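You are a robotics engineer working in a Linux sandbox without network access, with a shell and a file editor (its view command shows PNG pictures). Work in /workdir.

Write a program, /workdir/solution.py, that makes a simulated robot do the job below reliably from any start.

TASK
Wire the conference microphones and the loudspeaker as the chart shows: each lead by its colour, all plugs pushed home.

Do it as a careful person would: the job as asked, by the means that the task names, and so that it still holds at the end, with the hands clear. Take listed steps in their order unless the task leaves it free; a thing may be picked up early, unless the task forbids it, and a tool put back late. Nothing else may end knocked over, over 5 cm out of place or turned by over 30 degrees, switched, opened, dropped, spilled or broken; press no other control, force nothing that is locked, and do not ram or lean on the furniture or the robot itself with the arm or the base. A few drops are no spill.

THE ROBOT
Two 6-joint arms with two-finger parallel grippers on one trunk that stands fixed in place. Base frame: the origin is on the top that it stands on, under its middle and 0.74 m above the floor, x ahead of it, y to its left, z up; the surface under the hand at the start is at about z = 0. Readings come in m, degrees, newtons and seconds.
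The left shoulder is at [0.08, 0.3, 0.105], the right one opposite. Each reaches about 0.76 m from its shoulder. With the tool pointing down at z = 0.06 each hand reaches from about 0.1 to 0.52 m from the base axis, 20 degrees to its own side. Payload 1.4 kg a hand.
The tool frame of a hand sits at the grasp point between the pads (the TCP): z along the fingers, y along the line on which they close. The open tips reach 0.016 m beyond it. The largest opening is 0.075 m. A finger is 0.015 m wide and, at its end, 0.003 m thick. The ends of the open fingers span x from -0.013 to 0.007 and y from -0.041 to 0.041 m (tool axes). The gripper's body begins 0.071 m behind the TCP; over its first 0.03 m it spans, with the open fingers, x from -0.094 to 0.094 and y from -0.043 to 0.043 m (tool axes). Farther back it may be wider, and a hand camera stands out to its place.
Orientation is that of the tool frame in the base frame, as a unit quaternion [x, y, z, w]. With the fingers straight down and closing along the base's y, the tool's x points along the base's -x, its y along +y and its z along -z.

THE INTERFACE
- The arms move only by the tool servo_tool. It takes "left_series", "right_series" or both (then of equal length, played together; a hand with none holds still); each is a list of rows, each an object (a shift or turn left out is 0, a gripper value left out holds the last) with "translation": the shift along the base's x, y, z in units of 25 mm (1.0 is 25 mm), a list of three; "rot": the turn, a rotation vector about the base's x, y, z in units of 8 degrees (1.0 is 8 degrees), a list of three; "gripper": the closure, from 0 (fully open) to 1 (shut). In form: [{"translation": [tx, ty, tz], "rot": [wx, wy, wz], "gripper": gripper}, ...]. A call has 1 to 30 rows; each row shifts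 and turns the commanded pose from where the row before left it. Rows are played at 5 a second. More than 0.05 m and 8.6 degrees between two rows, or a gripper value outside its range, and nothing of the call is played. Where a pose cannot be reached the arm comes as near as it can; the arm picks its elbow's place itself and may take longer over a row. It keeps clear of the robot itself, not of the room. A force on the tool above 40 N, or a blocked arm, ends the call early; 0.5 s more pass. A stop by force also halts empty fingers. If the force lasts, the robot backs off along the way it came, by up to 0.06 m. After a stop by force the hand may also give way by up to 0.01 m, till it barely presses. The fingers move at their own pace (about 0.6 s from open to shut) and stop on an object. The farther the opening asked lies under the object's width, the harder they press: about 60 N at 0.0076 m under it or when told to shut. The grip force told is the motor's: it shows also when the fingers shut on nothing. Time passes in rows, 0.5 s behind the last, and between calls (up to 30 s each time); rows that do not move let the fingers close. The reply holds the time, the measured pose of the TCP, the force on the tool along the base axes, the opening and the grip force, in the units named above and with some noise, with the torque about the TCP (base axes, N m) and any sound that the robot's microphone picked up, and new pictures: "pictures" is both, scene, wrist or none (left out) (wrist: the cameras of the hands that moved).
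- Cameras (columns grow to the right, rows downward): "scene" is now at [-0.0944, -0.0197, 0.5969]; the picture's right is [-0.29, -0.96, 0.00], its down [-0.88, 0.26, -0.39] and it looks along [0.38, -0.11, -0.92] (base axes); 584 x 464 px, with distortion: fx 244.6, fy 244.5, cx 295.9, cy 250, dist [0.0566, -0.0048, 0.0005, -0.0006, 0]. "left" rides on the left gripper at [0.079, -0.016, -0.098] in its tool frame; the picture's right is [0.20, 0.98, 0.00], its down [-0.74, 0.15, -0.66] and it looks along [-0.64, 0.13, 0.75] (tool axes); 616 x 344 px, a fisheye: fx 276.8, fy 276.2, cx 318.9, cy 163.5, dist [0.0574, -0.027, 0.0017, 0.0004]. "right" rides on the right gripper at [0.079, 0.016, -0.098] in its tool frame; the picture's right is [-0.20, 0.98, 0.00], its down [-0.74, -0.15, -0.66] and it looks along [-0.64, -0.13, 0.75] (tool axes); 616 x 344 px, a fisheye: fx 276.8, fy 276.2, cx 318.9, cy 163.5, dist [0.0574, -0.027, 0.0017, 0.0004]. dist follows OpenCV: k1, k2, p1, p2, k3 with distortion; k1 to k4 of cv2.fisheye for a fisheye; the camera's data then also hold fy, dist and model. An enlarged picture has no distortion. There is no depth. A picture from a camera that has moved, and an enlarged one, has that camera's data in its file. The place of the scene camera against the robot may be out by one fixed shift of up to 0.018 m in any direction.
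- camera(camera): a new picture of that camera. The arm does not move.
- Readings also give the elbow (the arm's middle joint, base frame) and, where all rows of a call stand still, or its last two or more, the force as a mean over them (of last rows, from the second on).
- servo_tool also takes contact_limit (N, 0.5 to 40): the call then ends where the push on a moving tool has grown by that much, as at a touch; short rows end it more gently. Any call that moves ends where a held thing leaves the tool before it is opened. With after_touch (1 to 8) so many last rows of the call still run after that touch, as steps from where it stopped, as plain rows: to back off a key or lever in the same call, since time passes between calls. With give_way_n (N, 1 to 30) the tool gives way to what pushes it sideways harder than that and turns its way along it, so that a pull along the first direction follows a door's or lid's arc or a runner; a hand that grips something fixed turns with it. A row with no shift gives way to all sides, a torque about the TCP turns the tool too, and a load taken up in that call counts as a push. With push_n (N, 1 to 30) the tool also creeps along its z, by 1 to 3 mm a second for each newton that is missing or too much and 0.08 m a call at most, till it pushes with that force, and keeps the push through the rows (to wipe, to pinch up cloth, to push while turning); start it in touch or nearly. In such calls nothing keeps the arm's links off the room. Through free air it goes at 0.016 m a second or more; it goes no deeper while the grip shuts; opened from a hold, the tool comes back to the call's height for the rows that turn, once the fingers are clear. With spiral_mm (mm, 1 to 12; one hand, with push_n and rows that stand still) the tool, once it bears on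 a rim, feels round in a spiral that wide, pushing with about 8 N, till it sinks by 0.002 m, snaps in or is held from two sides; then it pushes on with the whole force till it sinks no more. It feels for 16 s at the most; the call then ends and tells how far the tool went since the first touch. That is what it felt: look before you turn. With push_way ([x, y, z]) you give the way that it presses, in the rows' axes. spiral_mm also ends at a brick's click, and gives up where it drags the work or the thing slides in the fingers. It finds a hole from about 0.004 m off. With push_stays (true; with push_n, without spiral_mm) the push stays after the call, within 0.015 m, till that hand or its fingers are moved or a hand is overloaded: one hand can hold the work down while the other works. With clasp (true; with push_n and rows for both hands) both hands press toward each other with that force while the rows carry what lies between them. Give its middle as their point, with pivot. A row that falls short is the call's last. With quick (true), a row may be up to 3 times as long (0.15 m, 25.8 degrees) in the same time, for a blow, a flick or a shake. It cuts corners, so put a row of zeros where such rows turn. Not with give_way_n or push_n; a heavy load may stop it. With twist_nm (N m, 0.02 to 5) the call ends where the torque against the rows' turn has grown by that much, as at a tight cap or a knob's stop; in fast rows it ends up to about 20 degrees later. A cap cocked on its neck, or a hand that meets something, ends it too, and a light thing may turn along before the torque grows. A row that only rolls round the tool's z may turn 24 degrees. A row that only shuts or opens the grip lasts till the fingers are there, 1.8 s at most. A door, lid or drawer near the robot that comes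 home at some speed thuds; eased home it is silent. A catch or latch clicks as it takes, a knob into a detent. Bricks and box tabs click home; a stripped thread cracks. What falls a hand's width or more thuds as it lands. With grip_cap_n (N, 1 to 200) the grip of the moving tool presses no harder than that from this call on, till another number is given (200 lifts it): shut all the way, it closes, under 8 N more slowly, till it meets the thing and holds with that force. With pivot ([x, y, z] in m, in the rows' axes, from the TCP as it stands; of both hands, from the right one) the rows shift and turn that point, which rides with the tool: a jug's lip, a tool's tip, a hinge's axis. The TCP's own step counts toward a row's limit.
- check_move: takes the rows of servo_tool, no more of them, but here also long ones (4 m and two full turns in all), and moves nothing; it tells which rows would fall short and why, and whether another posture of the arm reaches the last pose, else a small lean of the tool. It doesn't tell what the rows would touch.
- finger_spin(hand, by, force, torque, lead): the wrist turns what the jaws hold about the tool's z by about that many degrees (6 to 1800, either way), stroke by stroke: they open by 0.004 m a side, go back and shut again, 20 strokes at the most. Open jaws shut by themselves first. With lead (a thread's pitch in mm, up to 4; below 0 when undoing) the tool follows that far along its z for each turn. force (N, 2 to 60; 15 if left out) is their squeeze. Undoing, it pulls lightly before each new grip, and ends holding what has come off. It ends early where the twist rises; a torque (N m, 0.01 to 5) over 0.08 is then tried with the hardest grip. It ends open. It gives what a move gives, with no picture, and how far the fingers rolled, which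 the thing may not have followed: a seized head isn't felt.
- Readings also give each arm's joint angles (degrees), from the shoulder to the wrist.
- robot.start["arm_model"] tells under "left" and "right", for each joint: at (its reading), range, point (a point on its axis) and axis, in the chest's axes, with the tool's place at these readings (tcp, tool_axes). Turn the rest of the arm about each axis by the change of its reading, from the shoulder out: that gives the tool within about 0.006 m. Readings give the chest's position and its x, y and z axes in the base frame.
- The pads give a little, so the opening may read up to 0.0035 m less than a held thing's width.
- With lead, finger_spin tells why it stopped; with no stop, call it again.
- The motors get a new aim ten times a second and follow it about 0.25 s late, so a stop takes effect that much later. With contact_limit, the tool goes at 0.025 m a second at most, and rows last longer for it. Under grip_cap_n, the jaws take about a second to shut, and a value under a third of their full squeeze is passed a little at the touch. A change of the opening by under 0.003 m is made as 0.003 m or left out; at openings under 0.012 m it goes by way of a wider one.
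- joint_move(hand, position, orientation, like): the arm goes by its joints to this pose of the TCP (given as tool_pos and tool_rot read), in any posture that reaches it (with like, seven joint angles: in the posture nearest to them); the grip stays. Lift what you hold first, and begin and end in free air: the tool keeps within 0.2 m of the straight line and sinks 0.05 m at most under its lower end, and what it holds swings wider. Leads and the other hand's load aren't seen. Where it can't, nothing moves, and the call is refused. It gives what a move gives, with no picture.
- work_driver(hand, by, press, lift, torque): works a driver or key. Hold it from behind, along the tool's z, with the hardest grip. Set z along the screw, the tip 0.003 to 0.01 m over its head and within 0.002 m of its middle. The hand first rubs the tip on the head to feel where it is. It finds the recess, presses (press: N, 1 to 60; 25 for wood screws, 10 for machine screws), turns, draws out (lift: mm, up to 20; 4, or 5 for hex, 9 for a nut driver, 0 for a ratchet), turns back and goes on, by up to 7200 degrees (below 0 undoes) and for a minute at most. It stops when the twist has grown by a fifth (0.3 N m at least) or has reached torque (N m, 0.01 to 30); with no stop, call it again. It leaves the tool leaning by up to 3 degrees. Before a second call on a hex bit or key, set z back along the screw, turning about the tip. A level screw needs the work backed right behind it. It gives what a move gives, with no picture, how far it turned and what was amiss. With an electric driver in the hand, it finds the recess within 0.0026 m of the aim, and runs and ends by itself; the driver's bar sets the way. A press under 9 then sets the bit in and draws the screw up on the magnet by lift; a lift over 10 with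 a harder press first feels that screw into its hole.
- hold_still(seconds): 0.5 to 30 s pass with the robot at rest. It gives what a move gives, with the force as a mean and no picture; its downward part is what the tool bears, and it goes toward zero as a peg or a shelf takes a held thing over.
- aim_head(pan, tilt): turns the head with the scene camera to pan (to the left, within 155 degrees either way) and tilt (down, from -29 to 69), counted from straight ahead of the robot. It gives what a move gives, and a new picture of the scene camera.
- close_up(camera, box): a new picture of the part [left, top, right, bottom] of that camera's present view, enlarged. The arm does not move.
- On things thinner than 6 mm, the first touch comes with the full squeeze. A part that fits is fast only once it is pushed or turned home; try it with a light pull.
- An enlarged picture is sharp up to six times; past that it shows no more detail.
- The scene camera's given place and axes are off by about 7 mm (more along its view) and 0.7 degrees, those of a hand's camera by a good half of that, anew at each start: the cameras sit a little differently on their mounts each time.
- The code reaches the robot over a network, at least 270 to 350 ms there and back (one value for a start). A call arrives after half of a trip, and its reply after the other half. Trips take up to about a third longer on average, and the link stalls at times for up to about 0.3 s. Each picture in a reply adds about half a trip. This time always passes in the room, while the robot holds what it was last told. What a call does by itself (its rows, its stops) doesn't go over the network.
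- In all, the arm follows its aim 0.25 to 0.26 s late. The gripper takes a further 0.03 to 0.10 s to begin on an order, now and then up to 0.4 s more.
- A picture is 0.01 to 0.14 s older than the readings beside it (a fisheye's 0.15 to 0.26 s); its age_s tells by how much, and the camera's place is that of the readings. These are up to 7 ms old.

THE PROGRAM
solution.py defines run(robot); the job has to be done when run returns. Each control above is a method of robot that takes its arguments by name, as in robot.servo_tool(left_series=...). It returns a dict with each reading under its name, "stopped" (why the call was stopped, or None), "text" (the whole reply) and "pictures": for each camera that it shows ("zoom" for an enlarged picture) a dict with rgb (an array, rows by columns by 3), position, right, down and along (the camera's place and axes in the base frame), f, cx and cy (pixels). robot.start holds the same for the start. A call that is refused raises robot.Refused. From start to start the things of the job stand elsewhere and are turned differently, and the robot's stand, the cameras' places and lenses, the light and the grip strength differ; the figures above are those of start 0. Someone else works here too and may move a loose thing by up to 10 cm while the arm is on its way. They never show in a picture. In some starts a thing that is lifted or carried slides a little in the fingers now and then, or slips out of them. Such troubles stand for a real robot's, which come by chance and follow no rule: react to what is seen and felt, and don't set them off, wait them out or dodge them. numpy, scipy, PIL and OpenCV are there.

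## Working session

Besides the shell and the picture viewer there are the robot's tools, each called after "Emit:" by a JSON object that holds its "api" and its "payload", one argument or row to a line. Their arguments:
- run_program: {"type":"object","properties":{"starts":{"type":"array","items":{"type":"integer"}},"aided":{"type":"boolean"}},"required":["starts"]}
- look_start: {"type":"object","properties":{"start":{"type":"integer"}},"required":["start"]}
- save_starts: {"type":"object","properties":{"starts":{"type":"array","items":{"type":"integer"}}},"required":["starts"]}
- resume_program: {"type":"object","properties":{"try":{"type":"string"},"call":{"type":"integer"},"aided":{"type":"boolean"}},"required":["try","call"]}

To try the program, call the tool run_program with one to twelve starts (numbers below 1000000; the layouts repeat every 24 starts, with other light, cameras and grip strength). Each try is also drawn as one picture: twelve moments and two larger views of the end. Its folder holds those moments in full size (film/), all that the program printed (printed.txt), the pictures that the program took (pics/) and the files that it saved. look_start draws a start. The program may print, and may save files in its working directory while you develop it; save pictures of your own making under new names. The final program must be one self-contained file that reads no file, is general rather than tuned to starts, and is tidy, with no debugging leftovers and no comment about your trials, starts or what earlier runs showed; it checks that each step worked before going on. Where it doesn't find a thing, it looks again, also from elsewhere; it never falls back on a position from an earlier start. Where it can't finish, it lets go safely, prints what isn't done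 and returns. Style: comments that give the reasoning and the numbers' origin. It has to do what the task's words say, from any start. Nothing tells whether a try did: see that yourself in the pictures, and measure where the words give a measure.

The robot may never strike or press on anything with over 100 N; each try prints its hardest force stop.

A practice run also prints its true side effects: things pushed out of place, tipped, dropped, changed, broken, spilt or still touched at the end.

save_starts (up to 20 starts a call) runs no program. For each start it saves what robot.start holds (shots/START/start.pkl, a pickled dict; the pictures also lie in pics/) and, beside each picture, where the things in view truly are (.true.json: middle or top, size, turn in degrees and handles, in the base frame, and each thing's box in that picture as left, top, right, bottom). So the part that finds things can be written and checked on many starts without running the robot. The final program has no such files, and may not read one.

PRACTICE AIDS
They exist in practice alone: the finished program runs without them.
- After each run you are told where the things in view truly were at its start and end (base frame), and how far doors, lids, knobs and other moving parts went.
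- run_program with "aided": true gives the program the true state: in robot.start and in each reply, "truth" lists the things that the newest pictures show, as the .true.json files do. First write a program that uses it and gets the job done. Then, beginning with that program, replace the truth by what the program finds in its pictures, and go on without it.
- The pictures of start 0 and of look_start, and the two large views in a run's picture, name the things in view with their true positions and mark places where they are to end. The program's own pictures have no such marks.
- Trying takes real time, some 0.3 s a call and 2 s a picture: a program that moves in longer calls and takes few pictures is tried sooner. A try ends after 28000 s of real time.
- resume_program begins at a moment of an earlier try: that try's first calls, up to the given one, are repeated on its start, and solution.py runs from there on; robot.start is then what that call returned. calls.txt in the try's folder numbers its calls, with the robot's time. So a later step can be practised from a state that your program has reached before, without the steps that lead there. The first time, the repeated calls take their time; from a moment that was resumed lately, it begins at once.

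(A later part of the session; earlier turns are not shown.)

Emit:
{"api": "save_starts", "payload": {
  "starts": [24,44,47,68,1001,50003]
}}

```text
shots/24: start.pkl, pics/000_scene.true.json, pics/000_right.true.json, pics/000_left.true.json
shots/44: start.pkl, pics/000_scene.true.json, pics/000_right.true.json, pics/000_left.true.json
shots/47: start.pkl, pics/000_scene.true.json, pics/000_right.true.json, pics/000_left.true.json
shots/68: start.pkl, pics/000_scene.true.json, pics/000_right.true.json, pics/000_left.true.json
shots/1001: start.pkl, pics/000_scene.true.json, pics/000_right.true.json, pics/000_left.true.json
shots/50003: start.pkl, pics/000_scene.true.json, pics/000_right.true.json, pics/000_left.true.json
```

```bash
cd /workdir; cat > solution.py <<'E'
import numpy as np, json
def run(robot):
    print(json.dumps(robot.start.get('truth'))[:300])
    r=robot.aim_head(pan=0,tilt=50)
    print(r['text'])
    p=r['pictures']['scene']
    def px(P):
        d=np.array(P)-p['position']
        return p['cx']+p['f']*d@p['right']/(d@p['along']),p['cy']+p['f']*d@p['down']/(d@p['along'])
    for P,h in [((0.62,0,0.15),100),((0.42,0.13,0.04),45),((0.42,-0.05,0.04),45),((0.42,-0.2,0.04),45),((0.31,0.1,0.0),45),((0.29,0.24,0.0),45),((0.33,-0.06,0.0),45)]:
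        u,v=px(P)
        r=robot.close_up(camera='scene',box=[u-h,v-h*.8,u+h,v+h*.8])
        z=r['pictures']['zoom'];print(r['text'],{k:(v if k!='rgb' else v.shape) for k,v in z.items()})
    r=robot.close_up(camera='right',box=[200,50,400,200])
    z=r['pictures']['zoom'];print(r['text'],{k:(v if k!='rgb' else v.shape) for k,v in z.items()})
    print(r.keys())
    print(json.dumps(r.get('truth')))
E
```

```text
(no output)
```

Emit:
{"api": "run_program", "payload": {
  "starts": [1],
  "aided": true
}}

```text
start 1: the program ran to its end; ended at 6 s after 9 calls; force stops 0; side effects: none; picture: runs/005_start1/film.png
truly, at the start (base frame, m): white lead middle [0.189, 0.273, 0.003]; white plug middle [0.281, 0.306, 0.008], turned -92.0 degrees; white plug middle [0.278, 0.234, 0.008], turned -92.0 degrees; red lead middle [0.219, 0.085, 0.006]; red plug middle [0.307, 0.132, 0.008], turned -84.0 degrees; red plug middle [0.309, 0.061, 0.008], turned -82.0 degrees; blue lead middle [0.237, -0.045, 0.005]; blue plug middle [0.332, -0.021, 0.008], turned -95.0 degrees; blue plug middle [0.322, -0.091, 0.008], turned -97.0 degrees; yellow lead middle [0.256, -0.285, 0.003]; yellow plug middle [0.308, -0.204, 0.008], turned -55.0 degrees; yellow plug middle [0.349, -0.263, 0.008], turned -55.0 degrees; loudspeaker middle [0.472, 0.301, 0.076], turned -88.0 degrees; clerk microphone middle [0.459, -0.357, 0.115], turned -89.0 degrees; control unit middle [0.463, 0.13, 0.021], turned -90.0 degrees; guest microphone middle [0.463, -0.2, 0.115], turned -90.0 degrees
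truly, at the end (base frame, m): white lead middle [0.189, 0.273, 0.003]; white plug middle [0.281, 0.306, 0.008], turned -92.0 degrees; white plug middle [0.278, 0.234, 0.008], turned -92.0 degrees; red lead middle [0.219, 0.085, 0.006]; red plug middle [0.307, 0.132, 0.008], turned -84.0 degrees; red plug middle [0.309, 0.061, 0.008], turned -82.0 degrees; blue lead middle [0.237, -0.045, 0.005]; blue plug middle [0.332, -0.021, 0.008], turned -95.0 degrees; blue plug middle [0.322, -0.091, 0.008], turned -97.0 degrees; yellow lead middle [0.256, -0.285, 0.003]; yellow plug middle [0.308, -0.204, 0.008], turned -55.0 degrees; yellow plug middle [0.349, -0.263, 0.008], turned -55.0 degrees; loudspeaker middle [0.472, 0.301, 0.076], turned -88.0 degrees; clerk microphone middle [0.459, -0.357, 0.115], turned -89.0 degrees; control unit middle [0.463, 0.13, 0.021], turned -90.0 degrees; guest microphone middle [0.463, -0.2, 0.115], turned -90.0 degrees
'text', '2.80 times; it has an f, cx and cy of its own', 'truth', 'pictures'])
[{"name": "white lead", "centre": [0.189, 0.273, 0.003], "corners": [[0.246, 0.235, 0.008], [0.249, 0.307, 0.008], [0.168, 0.336, 0.002], [0.159, 0.216, 0.002]], "top_z": 0.008}, {"name": "white plug", "centre": [0.281, 0.306, 0.008], "size": [0.015, 0.015, 0.069], "yaw": -92.0, "tilt": 90, "foot_top_z": [0.0, 0.015]}, {"name": "white plug", "centre": [0.278, 0.234, 0.008], "size": [0.015, 0.015, 0.069], "yaw": -92.0, "tilt": 90, "foot_top_z": [0.0, 0.015]}, {"name": "red lead", "centre": [0.219, 0.085, 0.006], "corners": [[0.204, 0.022, 0.011], [0.286, 0.058, 0.008], [0.283, 0.13, 0.008], [0.19, 0.143, 0.003]], "top_z": 0.011}, {"name": "red plug", "centre": [0.307, 0.132, 0.008], "size": [0.017, 0.015, 0.052], "yaw": -84.0, "tilt": 90, "foot_top_z":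 [0.0, 0.015]}, {"name": "red plug", "centre": [0.309, 0.061, 0.008], "size": [0.017, 0.015, 0.052], "yaw": -82.0, "tilt": 90, "foot_top_z": [0.0, 0.015]}, {"name": "blue lead", "centre": [0.237, -0.045, 0.005], "corners": [[0.298, -0.088, 0.008], [0.308, -0.018, 0.008], [0.218, 0.015, 0.005], [0.203, -0.099, 0.002]], "top_z": 0.009}, {"name": "blue plug", "centre": [0.332, -0.021, 0.008], "size": [0.017, 0.015, 0.052], "yaw": -95.0, "tilt": 90, "foot_top_z": [0.0, 0.016]}, {"name": "blue plug", "centre": [0.322, -0.091, 0.008], "size": [0.017, 0.015, 0.052], "yaw": -97.0, "tilt": 90, "foot_top_z": [0.0, 0.015]}, {"name": "yellow lead", "centre": [0.256, -0.285, 0.003], "corners": [[0.276, -0.353, 0.002], [0.33, -0.276, 0.008], [0.288, -0.217, 0.008], [0.2, -0.258, 0.002]], "top_z": 0.008}, {"name": "yellow plug", "centre": [0.308, -0.204, 0.008], "size": [0.017, 0.015, 0.052], "yaw": -55.0, "tilt": 90, "foot_top_z": [0.0, 0.015]}, {"name": "yellow plug", "centre": [0.349, -0.263, 0.008], "size": [0.017, 0.015, 0.052], "yaw": -55.0, "tilt": 90, "foot_top_z": [0.0, 0.015]}, {"name": "loudspeaker", "centre": [0.472, 0.301, 0.076], "size": [0.11, 0.13, 0.152], "yaw": -88.0, "tilt": 0, "foot_top_z": [0.0, 0.152]}, {"name": "clerk microphone", "centre": [0.459, -0.357, 0.115], "size": [0.12, 0.13, 0.229], "yaw": -89.0, "tilt": 0, "foot_top_z": [0.0, 0.229]}, {"name": "control unit", "centre": [0.463, 0.13, 0.021], "size": [0.17, 0.13, 0.042], "yaw": -90.0, "tilt": 0, "foot_top_z": [0.0, 0.042]}, {"name": "guest microphone", "centre": [0.463, -0.2, 0.115], "size": [0.12, 0.13, 0.229], "yaw": -90.0, "tilt": 0, "foot_top_z": [0.0, 0.229]}]
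```

```bash
cd /workdir; ls -R runs/005_start1; head -c 3500 runs/005_start1/printed.txt; cat runs/005_start1/calls.txt; python3 -c "
import json,pickle
for s in [0,24,20,44,68,23,47,17,1001]:
    seen={}
    for c in ['scene','left','right']:
        for t in json.load(open(f'shots/{s}/pics/000_{c}.true.json'))['things']:
            seen[(t['name'],tuple(t['centre']))]=t
    d=pickle.load(open(f'shots/{s}/start.pkl','rb'))
    print('---',s,d['left_tool_pos'],d['right_tool_pos'],d['pictures']['scene']['position'],d['pictures']['scene']['f'],d['pictures']['left']['f'])
    print('; '.join(t['name'][:5]+str(t['centre'][:2])+str(t.get('yaw')) for k,t in sorted(seen.items(),key=lambda x:(('plug' in x[0][0]) or ('lead' in x[0][0]),-x[0][1][1])) if 'lead' not in k[0]))
"
```

```text
runs/005_start1:
calls.txt
film
film.png
pics
printed.txt
solution.py

runs/005_start1/film:
00_0s.png
01_0s.png
02_0s.png
03_1s.png
04_1s.png
05_1s.png
06_1s.png
07_1s.png
08_1s.png
09_6s.png
10_6s.png
11_6s.png

runs/005_start1/pics:
000_left.json
000_left.png
000_right.json
000_right.png
000_scene.json
000_scene.png
001_scene.json
001_scene.png
002_zoom.json
002_zoom.png
003_zoom.json
003_zoom.png
004_zoom.json
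004_zoom.png
005_zoom.json
005_zoom.png
006_zoom.json
006_zoom.png
007_zoom.json
007_zoom.png
008_zoom.json
008_zoom.png
009_zoom.json
009_zoom.png
[{"name": "white lead", "centre": [0.189, 0.273, 0.003], "corners": [[0.246, 0.235, 0.008], [0.249, 0.307, 0.008], [0.168, 0.336, 0.002], [0.159, 0.216, 0.002]], "top_z": 0.008}, {"name": "white plug", "centre": [0.281, 0.306, 0.008], "size": [0.015, 0.015, 0.069], "yaw": -92.0, "tilt": 90, "foot_to
t: 1.3
left_tool_pos: [0.3988, 0.2919, 0.1174]
left_tool_rot: [-0.003, 1.0, -0.01, -0.001]
left_force: [-0.1, -0.6, 0.6]
left_wrist_torque: [0.0, 0.01, 0.04]
left_opening: 0.0749
left_finger_force: 0.0
left_joint angles: [0.6, 24.9, 0.0, 75.9, 79.3, 88.8, 1.1]
left_elbow: [0.191, 0.2991, 0.345]
right_tool_pos: [0.307, -0.2922, 0.1245]
right_tool_rot: [0.004, 1.0, 0.011, -0.003]
right_force: [0.4, -0.7, 0.2]
right_wrist_torque: [0.02, 0.03, -0.03]
right_opening: 0.0749
right_finger_force: 0.0
right_joint angles: [0.7, 4.4, 0.0, 100.3, 75.7, 88.7, 1.1]
right_elbow: [0.1, -0.2989, 0.3679]
chest position: [0.0001, 0.0001, 0.1051]
chest axes: [[1.0, 0.0, 0.0], [0.0, 1.0, 0.0], [0.0, 0.0, 1.0]]
head pan, tilt: [-0.1, 50.0]
2.93 times; it has an f, cx and cy of its own {'position': array([-6.620e-02, -1.000e-04,  6.211e-01]), 'right': array([-0.0011, -1.    ,  0.    ]), 'down': array([-0.7661,  0.0008, -0.6427]), 'along': array([ 6.427e-01, -7.000e-04, -7.661e-01]), 'f': 756.5, 'cx': 292.6, 'cy': 437.7, 'age_s': 0.04, 'rgb': (462, 584, 3)}
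6.42 times; it has an f, cx and cy of its own {'position': array([-6.620e-02, -1.000e-04,  6.211e-01]), 'right': array([-0.0011, -1.    ,  0.    ]), 'down': array([-0.7661,  0.0008, -0.6427]), 'along': array([ 6.427e-01, -7.000e-04, -7.661e-01]), 'f': 1654.5, 'cx': 574.8, 'cy': 228.5, 'age_s': 0.017, 'rgb': (462, 584, 3)}
6.42 times; it has an f, cx and cy of its own {'position': array([-6.620e-02, -1.000e-04,  6.211e-01]), 'right': array([-0.0011, -1.    ,  0.    ]), 'down': array([-0.7661,  0.0008, -0.6427]), 'along': array([ 6.427e-01, -7.000e-04, -7.661e-01]), 'f': 1654.5, 'cx': 184.6, 'cy': 229.1, 'age_s': 0.024, 'rgb': (462, 584, 3)}
6.42 times; it has an f, cx and cy of its own {'position': array([-6.620e-02, -1.000e-04,  6.211e-01]), 'right': array([-0.0011, -1.    ,  0.    ]), 'down': array([-0.7661,  0.0008, -0.6427]), 'along': array([ 6.427e-01, -7.000e-04, -7.661e-01]), 'f': 1654.5, 'cx': -139.6, 'cy': 229.1, 'age_s': 0.018, 'rgb': (462, 584, 3)}
6.44 times; it has an f, cx and cy of its own {'position': array([-6.620e-02, -1.000e-04,  6.211e-01]), 'right': array([-0.0011, -1.    ,  0.    ]), 'down': array([-0.7661,  0.0008, -0.6427]), 'along': array([ 6.427e-01, -7.000e-04, -7.661e-01]), 'f': 1660.2, 'cx': 522.9, 'cy': -24.9, 'age_s': 0.046, 'rgb': (462, 584, 3)}
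6.46 times; it has an f, cx and cy of its own {'position': array([-6.620e-02, -1.000e-04,  6.211e-01]), 'right': array([-0.0011, -1.    ,  0.    ]), 'down': array([-0.7661,  0.0008, -0.6427]), 'along': array([ 6.427e-01, -7.000e-04, -7.661e-01]), 'f': 1664.2, 'cx': 852.5, 'cy': -65.4, 'age_s': 0.033, 'rgb': (462, 584, 3)}
6.44 times; it has an f, cx and cy of its own {'position': array([-6.620e-02, -1.000e-04,  6.211e-01]), 'right': array([-0.0011, -1.    ,  0.    ]), 'down': array([-0.7661,  0.0008, -0.6427]), 'along': array([ 6.427e-01, -7.000e-04, -7.661e-01]), 'f': 1660.2, 'cx': 157.3, 'cy': 15.0, 'age_s': 0.023, 'rgb': (462, 584, 3)}
2.80 times; it has an f, cx and cy of its own {'position': array([ 0.2287, -0.2773,  0.2229]), 'right': array([0.21  , 0.9774, 0.0211]), 'down': array([ 0.7415, -0.1733,  0.6481]), 'along': array([ 0.6371, 1 1.3 s aim_head
2 1.9 s close_up
3 2.5 s close_up
4 3.0 s close_up
5 3.6 s close_up
6 4.1 s close_up
7 4.6 s close_up
8 5.1 s close_up
9 5.7 s close_up
--- 0 [0.3994, 0.2933, 0.1181] [0.3085, -0.2933, 0.1249] [-0.0944 -0.0197  0.5969] 244.6 276.8
louds[0.501, 0.245]-90.0; contr[0.455, 0.08]-93.0; guest[0.462, -0.241]-88.0; clerk[0.482, -0.395]-80.0; white[0.341, 0.229]-102.0; white[0.327, 0.158]-102.0; red p[0.322, 0.015]-116.0; red p[0.29, -0.05]-116.0; blue [0.317, -0.114]-85.0; blue [0.324, -0.186]-85.0; yello[0.335, -0.299]-72.0; yello[0.357, -0.368]-72.0
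--- 24 [0.3999, 0.2935, 0.1186] [0.3087, -0.2937, 0.1249] [-0.0755 -0.0124  0.6114] 305.6 276.8
louds[0.501, 0.245]-90.0; contr[0.455, 0.08]-93.0; guest[0.462, -0.241]-88.0; clerk[0.482, -0.395]-80.0; white[0.341, 0.229]-102.0; white[0.327, 0.158]-102.0; red p[0.322, 0.015]-116.0; red p[0.29, -0.05]-116.0; blue [0.317, -0.114]-85.0; blue [0.324, -0.186]-85.0; yello[0.335, -0.299]-72.0; yello[0.357, -0.368]-72.0
--- 20 [0.3992, 0.2924, 0.125] [0.3097, -0.2934, 0.2928] [-0.0872  0.0238  0.6032] 243.9 276.8
louds[0.702, 0.276]-137.0; contr[0.561, 0.189]-135.0; chair[0.433, 0.062]-135.0; clerk[0.272, -0.184]-134.0; white[0.546, 0.396]-145.0; white[0.487, 0.356]-145.0; red p[0.477, 0.298]-132.0; red p[0.429, 0.245]-132.0; blue [0.31, 0.196]-158.0; blue [0.243, 0.169]-158.0; yello[0.281, 0.06]-139.0; yello[0.227, 0.013]-139.0
--- 44 [0.3995, 0.2921, 0.1251] [0.3094, -0.2935, 0.2927] [-0.082   0.0111  0.6051] 234.3 276.8
louds[0.702, 0.276]-137.0; contr[0.561, 0.189]-135.0; chair[0.433, 0.062]-135.0; clerk[0.272, -0.184]-134.0; white[0.546, 0.396]-145.0; white[0.487, 0.356]-145.0; red p[0.477, 0.298]-132.0; red p[0.429, 0.245]-132.0; blue [0.31, 0.196]-158.0; blue [0.243, 0.169]-158.0; yello[0.281, 0.06]-139.0; yello[0.227, 0.013]-139.0
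--- 68 [0.3991, 0.2922, 0.1248] [0.3095, -0.2933, 0.2927] [-0.081   0.0457  0.618 ] 229.9 276.8
louds[0.702, 0.276]-137.0; contr[0.561, 0.189]-135.0; chair[0.433, 0.062]-135.0; clerk[0.272, -0.184]-134.0; white[0.546, 0.396]-145.0; white[0.487, 0.356]-145.0; red p[0.477, 0.298]-132.0; red p[0.429, 0.245]-132.0; blue [0.31, 0.196]-158.0; blue [0.243, 0.169]-158.0; yello[0.281, 0.06]-139.0; yello[0.227, 0.013]-139.0
--- 23 [0.3991, 0.2917, 0.1167] [0.3003, -0.2413, 0.1261] [-0.0982  0.0382  0.6001] 234.2 276.8
contr[0.561, 0.189]-135.0; chair[0.433, 0.062]-135.0; guest[0.325, -0.041]-131.0; clerk[0.232, -0.159]-144.0; white[0.537, 0.366]-165.0; white[0.467, 0.348]-165.0; red p[0.422, 0.269]-131.0; red p[0.375, 0.215]-131.0; blue [0.291, 0.096]-131.0; blue [0.243, 0.042]-131.0; yello[0.183, 0.014]-113.0; yello[0.154, -0.052]-113.0
--- 47 [0.3992, 0.2918, 0.1158] [0.3004, -0.2412, 0.1257] [-0.0816  0.0222  0.6075] 316.3 276.8
contr[0.561, 0.189]-135.0; chair[0.433, 0.062]-135.0; guest[0.325, -0.041]-131.0; clerk[0.232, -0.159]-144.0; white[0.537, 0.366]-165.0; white[0.467, 0.348]-165.0; red p[0.422, 0.269]-131.0; red p[0.375, 0.215]-131.0; blue [0.291, 0.096]-131.0; blue [0.243, 0.042]-131.0; yello[0.183, 0.014]-113.0; yello[0.154, -0.052]-113.0
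--- 17 [0.3987, 0.293, 0.1197] [0.3065, -0.2929, 0.1244] [-0.085  -0.031   0.6072] 287.4 276.8
louds[0.466, 0.196]-81.0; chair[0.463, -0.15]-90.0; guest[0.449, -0.291]-87.0; clerk[0.456, -0.449]-91.0; white[0.258, 0.172]-65.0; white[0.288, 0.107]-65.0; red p[0.333, 0.031]-120.0; red p[0.296, -0.031]-120.0; blue [0.26, -0.133]-50.0; blue [0.306, -0.189]-50.0; yello[0.281, -0.392]-86.0; yello[0.286, -0.464]-86.0
--- 1001 [0.3986, 0.2929, 0.1192] [0.3064, -0.2928, 0.1242] [-0.0784 -0.0254  0.6114] 244.7 276.8
louds[0.466, 0.196]-81.0; chair[0.463, -0.15]-90.0; guest[0.449, -0.291]-87.0; clerk[0.456, -0.449]-91.0; white[0.258, 0.172]-65.0; white[0.288, 0.107]-65.0; red p[0.333, 0.031]-120.0; red p[0.296, -0.031]-120.0; blue [0.26, -0.133]-50.0; blue [0.306, -0.189]-50.0; yello[0.281, -0.392]-86.0; yello[0.286, -0.464]-86.0
```

```bash
cd /workdir; cat > sheet.py <<'E'
import sys
from PIL import Image, ImageDraw
def sheet(files,out,cols=3,scale=1.0,label=True):
    ims=[Image.open(f).convert('RGB') if isinstance(f,str) else f for f in files]
    w=max(i.width for i in ims);h=max(i.height for i in ims)
    rows=(len(ims)+cols-1)//cols
    W=Image.new('RGB',(w*cols,h*rows))
    for k,i in enumerate(ims):
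        W.paste(i,(w*(k%cols),h*(k//cols)))
    if scale!=1: W=W.resize((int(W.width*scale),int(W.height*scale)),Image.LANCZOS)
    if label:
        d=ImageDraw.Draw(W)
        for k,f in enumerate(files):
            if isinstance(f,str): d.text((int(w*scale)*(k%cols)+3,int(h*scale)*(k//cols)+2),f.split('/')[-1][:-4],fill=(255,255,0))
    W.save(out)
if __name__=='__main__':
    sheet(sys.argv[4:],sys.argv[1],int(sys.argv[2]),float(sys.argv[3]))
E
python3 sheet.py v/a.png 3 1 runs/005_start1/pics/00[2346789]_zoom.png runs/005_start1/pics/000_left.png runs/005_start1/pics/000_right.png
```

```text
(no output)
```

View /workdir/v/a.png

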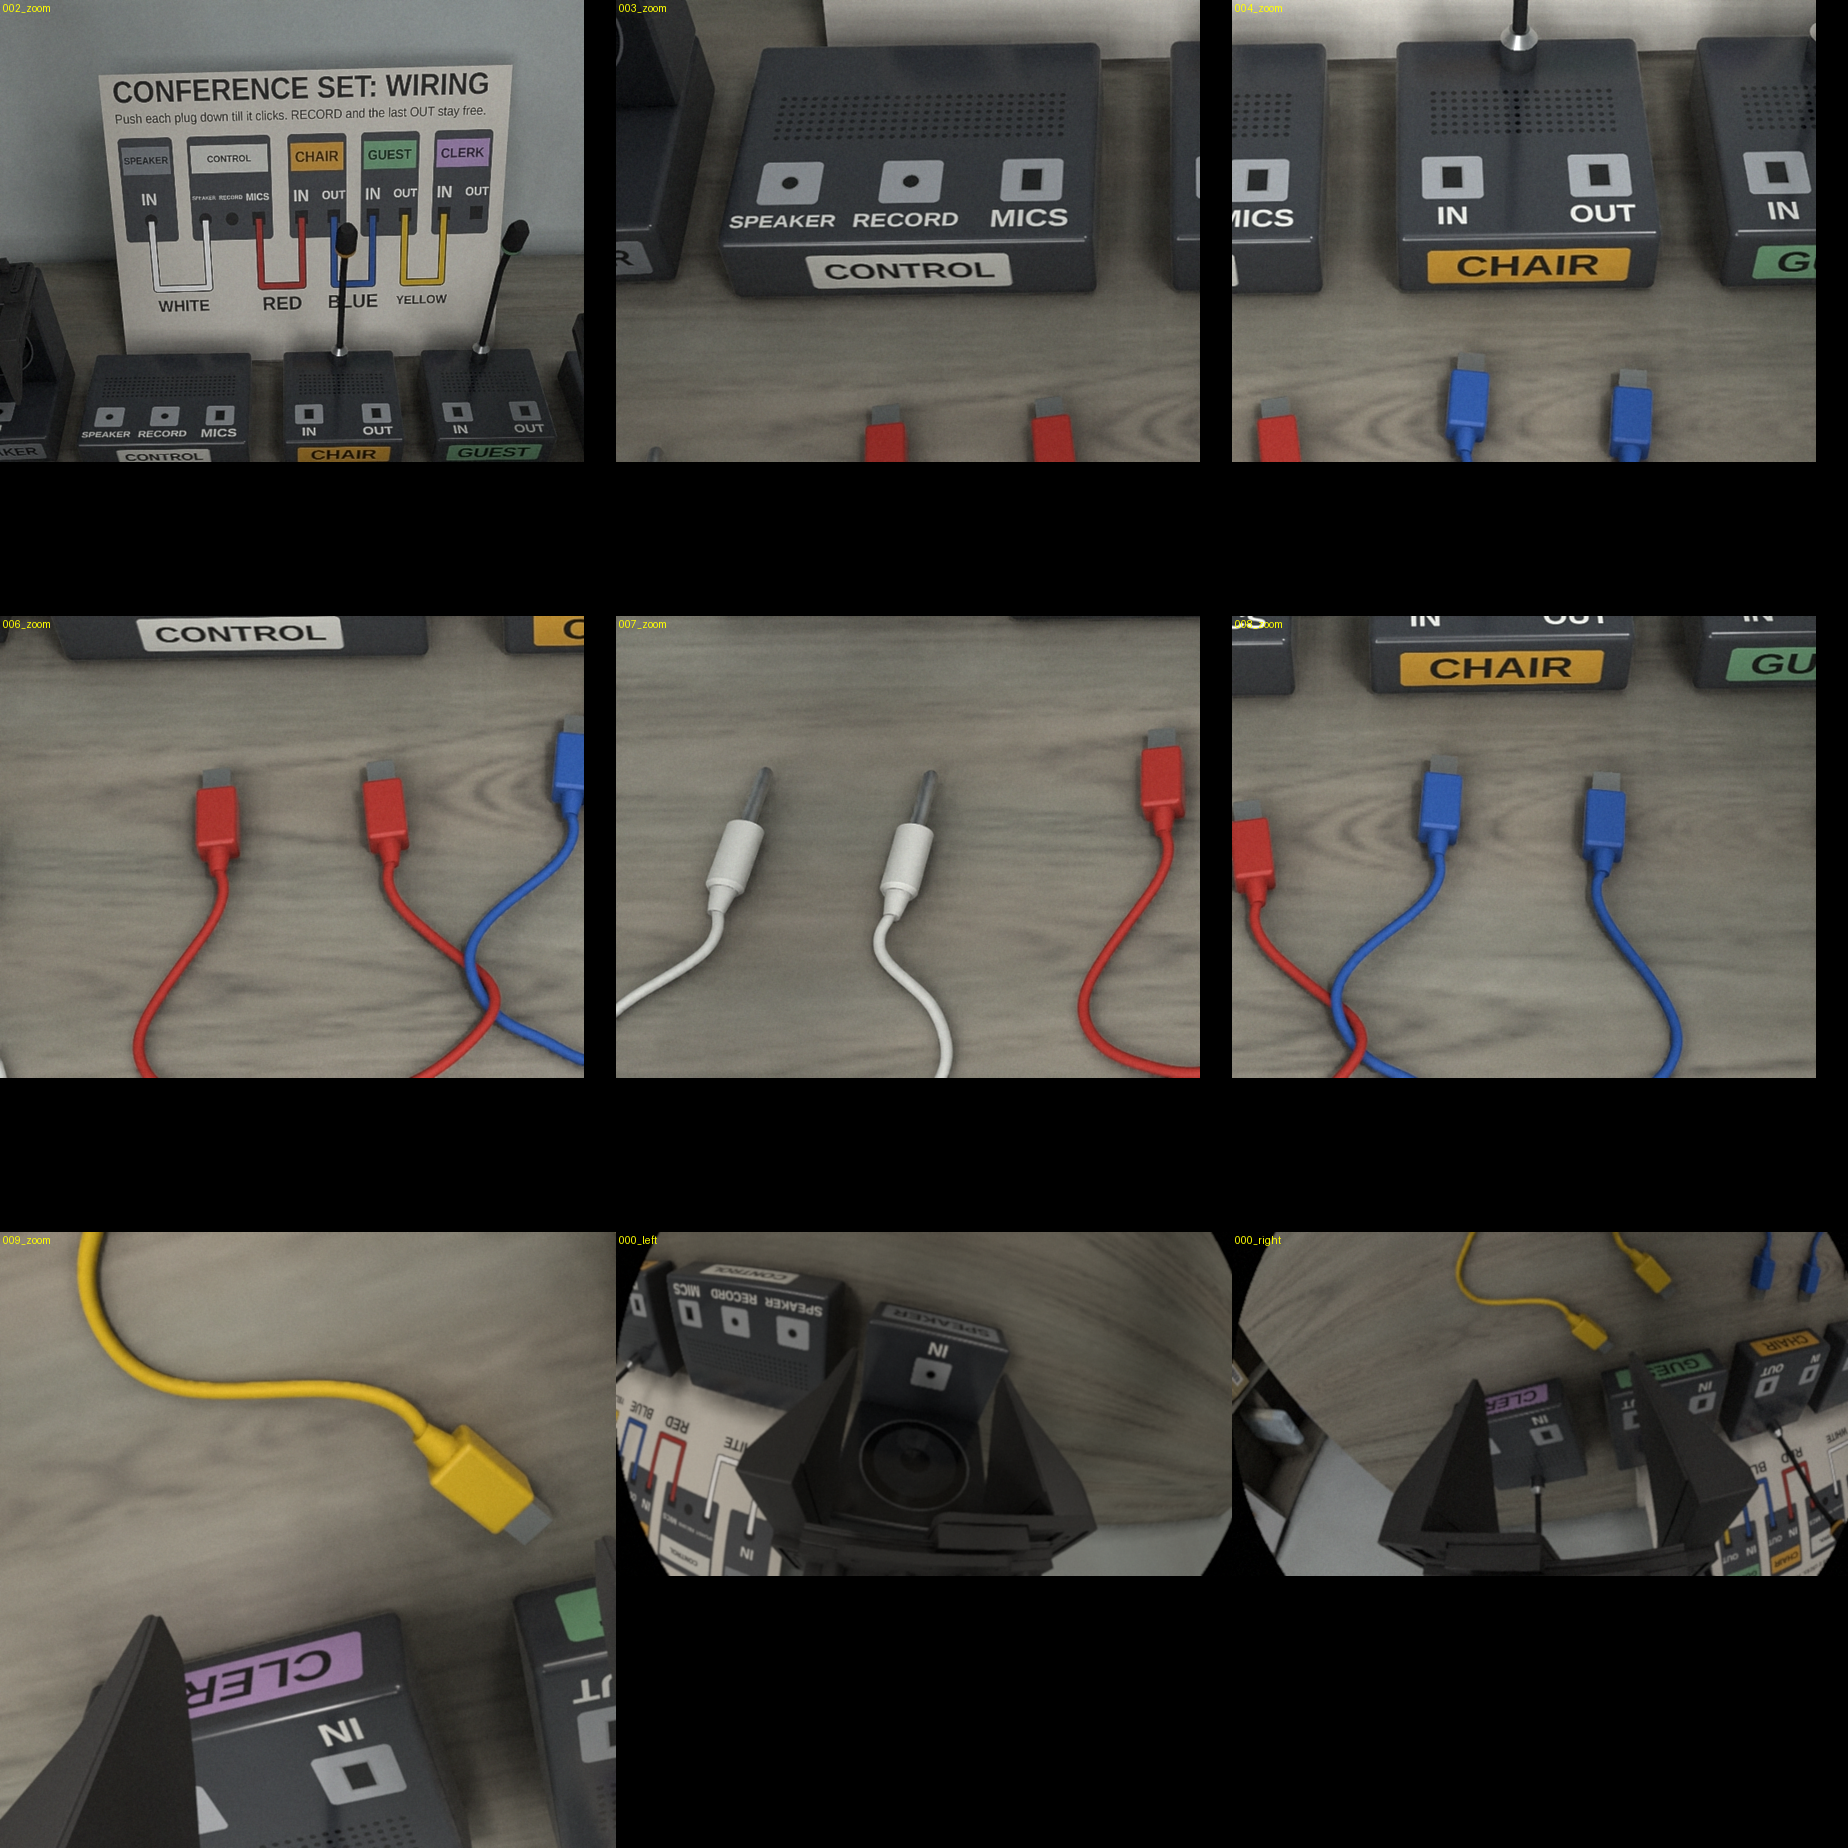

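View /workdir/runs/005_start1/film.png

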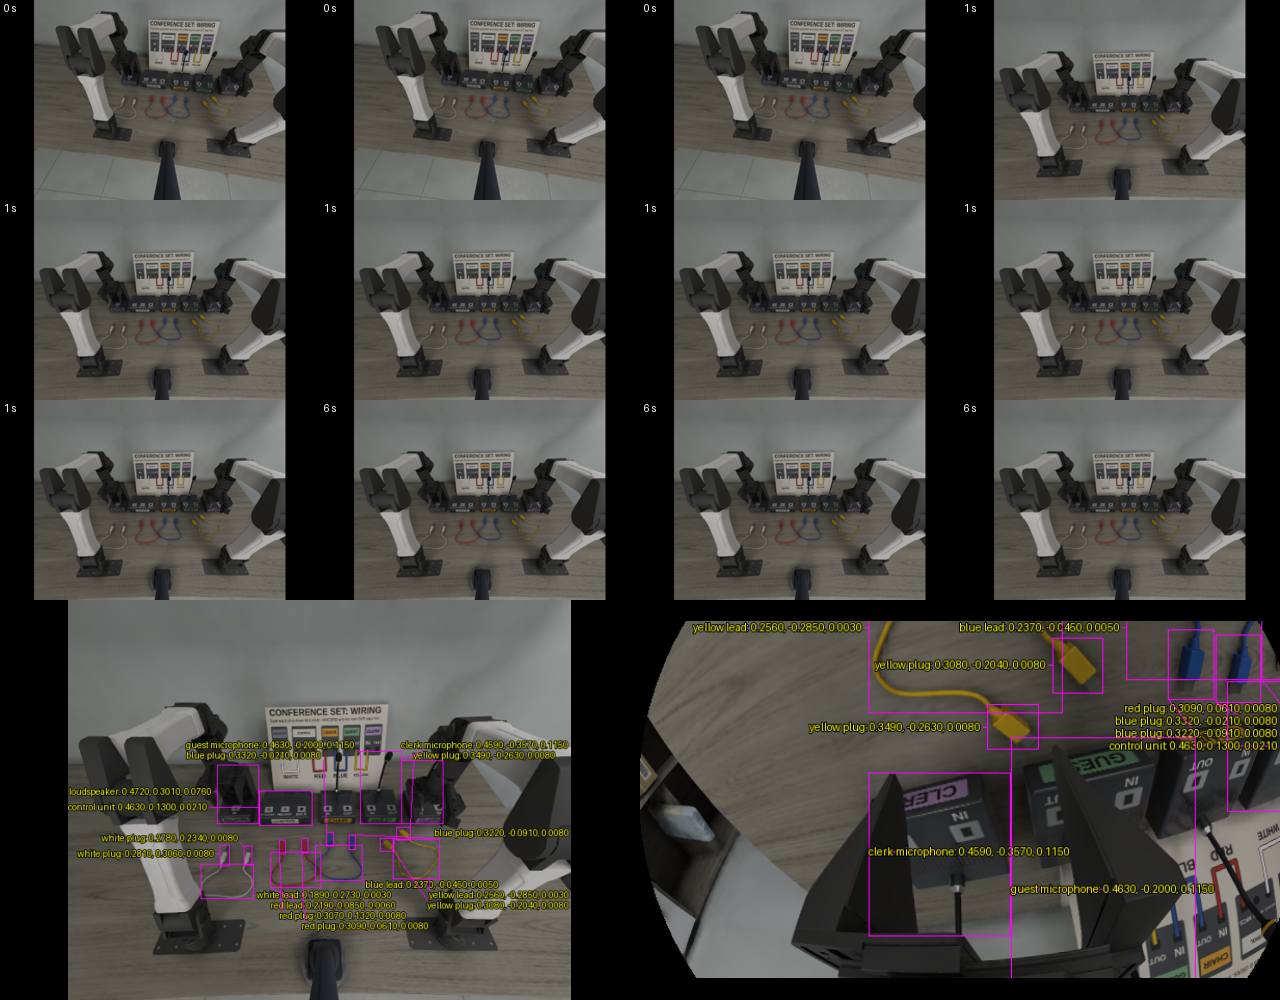

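```bash
cd /workdir
cat > solution.py <<'E'
import numpy as np, json
from scipy.spatial.transform import Rotation as Rot
def pose(r,h): return np.array(r[h+'_tool_pos']),Rot.from_quat(r[h+'_tool_rot'])
def rows(dp,dr,step=.02,rs=7,g=None):
    n=int(max(1,np.ceil(np.linalg.norm(dp)/step),np.ceil(np.degrees(np.linalg.norm(dr))/rs)))
    o=[{'translation':list(np.array(dp)/n/.025),'rot':list(np.degrees(dr)/n/8)} for _ in range(n)]
    if g is not None:
        for x in o:x['gripper']=g
    return o
def run(robot):
    S={'r':robot.start}
    def show(tag,h):
        r=S['r'];p,R=pose(r,h)
        print(tag,r['t'],np.round(p*1000,1),np.round((R*Rot.from_quat([0,1,0,0]).inv()).as_rotvec(degrees=True),2),r[h+'_joint angles'],r[h+'_force'],r['stopped'])
    def mv(h,dp,dr=(0,0,0),g=None,**k):
        S['r']=robot.servo_tool(**{h+'_series':rows(dp,np.radians(dr),g=g)},**k);show(f'{dp}{dr}',h)
    def zoom(P,h,cam='scene'):
        p=robot.camera(camera=cam)['pictures'][cam]
        d=np.array(P)-p['position']
        u,v=p['cx']+p['f']*d@p['right']/(d@p['along']),p['cy']+p['f']*d@p['down']/(d@p['along'])
        robot.close_up(camera=cam,box=[u-h,v-h*.8,u+h,v+h*.8])
    show('start','right')
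    robot.aim_head(pan=0,tilt=50)
    mv('left',(-.08,0,0.03))
    mv('right',(0,0,0));mv('right',(0,0,0))
    mv('right',(0,0,.03));mv('right',(0,0,0))
    for d in [(0.001,0,0)]*5+[(-0.001,0,0)]*8+[(0,0.001,0)]*8+[(0,-0.001,0)]*12+[(0,0,-0.001)]*10+[(0,0,0.001)]*10: mv('right',d)
    print(robot.check_move(right_series=[{'translation':[0,10,0],'rot':[0,0,11]},{'translation':[15,0,0]}]))
    mv('right',(0,.2,.05),(0,0,90))
    zoom(pose(S['r'],'right')[0]+[0,0,.09],70)
    mv('right',(0,.05,0),(60,0,0))
    zoom(pose(S['r'],'right')[0]+[0,-.08,.05],70)
    mv('right',(0,0,0),(0,-45,0))
    zoom(pose(S['r'],'right')[0]+[-.02,-.08,.03],70)
    zoom(pose(S['r'],'right')[0]+[0,-.02,.0],35)
    mv('right',(0,0,0),(0,90,0))
    zoom(pose(S['r'],'right')[0]+[.02,-.08,.03],70)
    zoom(pose(S['r'],'right')[0]+[0,-.02,.0],35)
    mv('right',(0,0,0),(0,0,0),g=.8,pictures='wrist')
    print(S['r']['text'])
    r=robot.close_up(camera='right',box=[220,80,420,280])
    z=r['pictures']['zoom'];print(r['text'],{k:(v if k!='rgb' else v.shape) for k,v in z.items()})
    r=robot.close_up(camera='right',box=[0,0,616,344])
    z=r['pictures']['zoom'];print(r['text'],{k:(v if k!='rgb' else v.shape) for k,v in z.items()})
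    r=robot.close_up(camera='right',box=[0,100,150,250])
    z=r['pictures']['zoom'];print(r['text'],{k:(v if k!='rgb' else v.shape) for k,v in z.items()})
E
```

```text
(no output)
```

Emit:
{"api": "run_program", "payload": {
  "starts": [1]
}}

```text
start 1: the program ran to its end; ended at 86 s after 80 calls; force stops 0; side effects: none; picture: runs/006_start1/film.png
truly, at the start (base frame, m): white lead middle [0.189, 0.273, 0.003]; white plug middle [0.281, 0.306, 0.008], turned -92.0 degrees; white plug middle [0.278, 0.234, 0.008], turned -92.0 degrees; red lead middle [0.219, 0.085, 0.006]; red plug middle [0.307, 0.132, 0.008], turned -84.0 degrees; red plug middle [0.309, 0.061, 0.008], turned -82.0 degrees; blue lead middle [0.237, -0.045, 0.005]; blue plug middle [0.332, -0.021, 0.008], turned -95.0 degrees; blue plug middle [0.322, -0.091, 0.008], turned -97.0 degrees; yellow lead middle [0.256, -0.285, 0.003]; yellow plug middle [0.308, -0.204, 0.008], turned -55.0 degrees; yellow plug middle [0.349, -0.263, 0.008], turned -55.0 degrees; loudspeaker middle [0.472, 0.301, 0.076], turned -88.0 degrees; clerk microphone middle [0.459, -0.357, 0.115], turned -89.0 degrees; control unit middle [0.463, 0.13, 0.021], turned -90.0 degrees; guest microphone middle [0.463, -0.2, 0.115], turned -90.0 degrees
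truly, at the end (base frame, m): white lead middle [0.189, 0.273, 0.003]; white plug middle [0.281, 0.306, 0.008], turned -92.0 degrees; white plug middle [0.278, 0.234, 0.008], turned -92.0 degrees; red lead middle [0.219, 0.085, 0.006]; red plug middle [0.307, 0.132, 0.008], turned -84.0 degrees; red plug middle [0.309, 0.061, 0.008], turned -82.0 degrees; blue lead middle [0.237, -0.045, 0.005]; blue plug middle [0.332, -0.021, 0.008], turned -95.0 degrees; blue plug middle [0.322, -0.091, 0.008], turned -97.0 degrees; yellow lead middle [0.256, -0.285, 0.003]; yellow plug middle [0.308, -0.204, 0.008], turned -55.0 degrees; yellow plug middle [0.349, -0.263, 0.008], turned -55.0 degrees; loudspeaker middle [0.472, 0.301, 0.076], turned -88.0 degrees; guest microphone middle [0.463, -0.2, 0.115], turned -90.0 degrees; chair microphone middle [0.463, -0.05, 0.115], turned -90.0 degrees; control unit middle [0.463, 0.13, 0.021], turned -90.0 degrees
e from here)', 'pictures': {}}
(0, 0.2, 0.05)(0, 0, 90) 67.8 [ 301.6 -205.7  173.6] [ 1.52 -0.23 39.77] [23.2, 7.0, 0.0, 86.0, 86.7, 88.5, -16.6] [-4.5, -2.4, -3.6] None
(0, 0.05, 0)(60, 0, 0) 71.6 [ 300.8 -156.1  172.1] [ 56.24 -18.42  36.6 ] [3.8, 1.1, 0.0, 105.4, 70.7, 32.0, -34.7] [3.3, 0.3, 1.5] None
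(0, 0, 0)(0, -45, 0) 75.0 [ 298.7 -152.6  177.6] [ 43.86 -57.83  58.22] [4.4, -29.5, 0.0, 134.5, 28.7, 31.4, -35.4] [2.4, -3.1, 1.8] None
(0, 0, 0)(0, 90, 0) 80.1 [ 299.  -153.7  170.6] [62.86 -1.7  26.02] [3.3, 14.2, 0.0, 96.7, 86.8, 29.3, -36.1] [-4.5, 1.7, -1.8] None
(0, 0, 0)(0, 0, 0) 83.7 [ 299.4 -153.8  170.8] [62.86 -1.7  26.02] [3.2, 14.2, 0.0, 96.7, 86.8, 29.3, -36.1] [-4.6, 0.2, -2.7] None
t: 83.7
left_tool_pos: [0.3221, 0.2937, 0.1441]
left_tool_rot: [-0.005, 1.0, -0.01, -0.001]
left_force: [2.3, -0.5, -0.3]
left_mean force: [1.83, -0.3, 0.24]
left_wrist_torque: [0.01, -0.05, 0.03]
left_opening: 0.0749
left_finger_force: 0.0
left_joint angles: [0.4, 7.6, 0.0, 92.2, 80.3, 88.8, 1.1]
left_elbow: [0.115, 0.2998, 0.367]
right_tool_pos: [0.2994, -0.1538, 0.1708]
right_tool_rot: [-0.214, 0.829, 0.517, 0.014]
right_force: [-4.6, 0.2, -2.7]
right_mean force: [-4.36, 1.29, -1.82]
right_wrist_torque: [-0.07, -0.05, 0.01]
right_opening: 0.0149
right_finger_force: 0.0
right_joint angles: [3.2, 14.2, 0.0, 96.7, 86.8, 29.3, -36.1]
right_elbow: [0.1449, -0.295, 0.361]
right joints allow a turn about the tool's z of: [160.0, -30.0]
chest position: [0.0001, 0.0001, 0.1051]
chest axes: [[1.0, 0.0, 0.0], [0.0, 1.0, 0.0], [0.0, 0.0, 1.0]]
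head pan, tilt: [0.0, 49.9]
2.81 times; it has an f, cx and cy of its own {'position': array([ 0.2412, -0.2587,  0.2108]), 'right': array([-0.1766,  0.4353,  0.8827]), 'down': array([ 0.8569, -0.3734,  0.3556]), 'along': array([ 0.4845,  0.8191, -0.307 ]), 'f': 777.0, 'cx': 304.1, 'cy': 253.3, 'age_s': 0.227, 'rgb': (616, 616, 3)}
0.52 times; it has an f, cx and cy of its own {'position': array([ 0.2412, -0.2587,  0.2108]), 'right': array([-0.1767,  0.4353,  0.8827]), 'down': array([ 0.8568, -0.3735,  0.3557]), 'along': array([ 0.4845,  0.8191, -0.3069]), 'f': 143.6, 'cx': 307.8, 'cy': 307.8, 'age_s': 0.234, 'rgb': (616, 616, 3)}
0.52 times; it has an f, cx and cy of its own {'position': array([ 0.2413, -0.2587,  0.2108]), 'right': array([-0.1768,  0.4352,  0.8827]), 'down': array([ 0.8567, -0.3736,  0.3558]), 'along': array([ 0.4847,  0.8191, -0.3068]), 'f': 143.6, 'cx': 307.8, 'cy': 307.8, 'age_s': 0.228, 'rgb': (616, 616, 3)}
```

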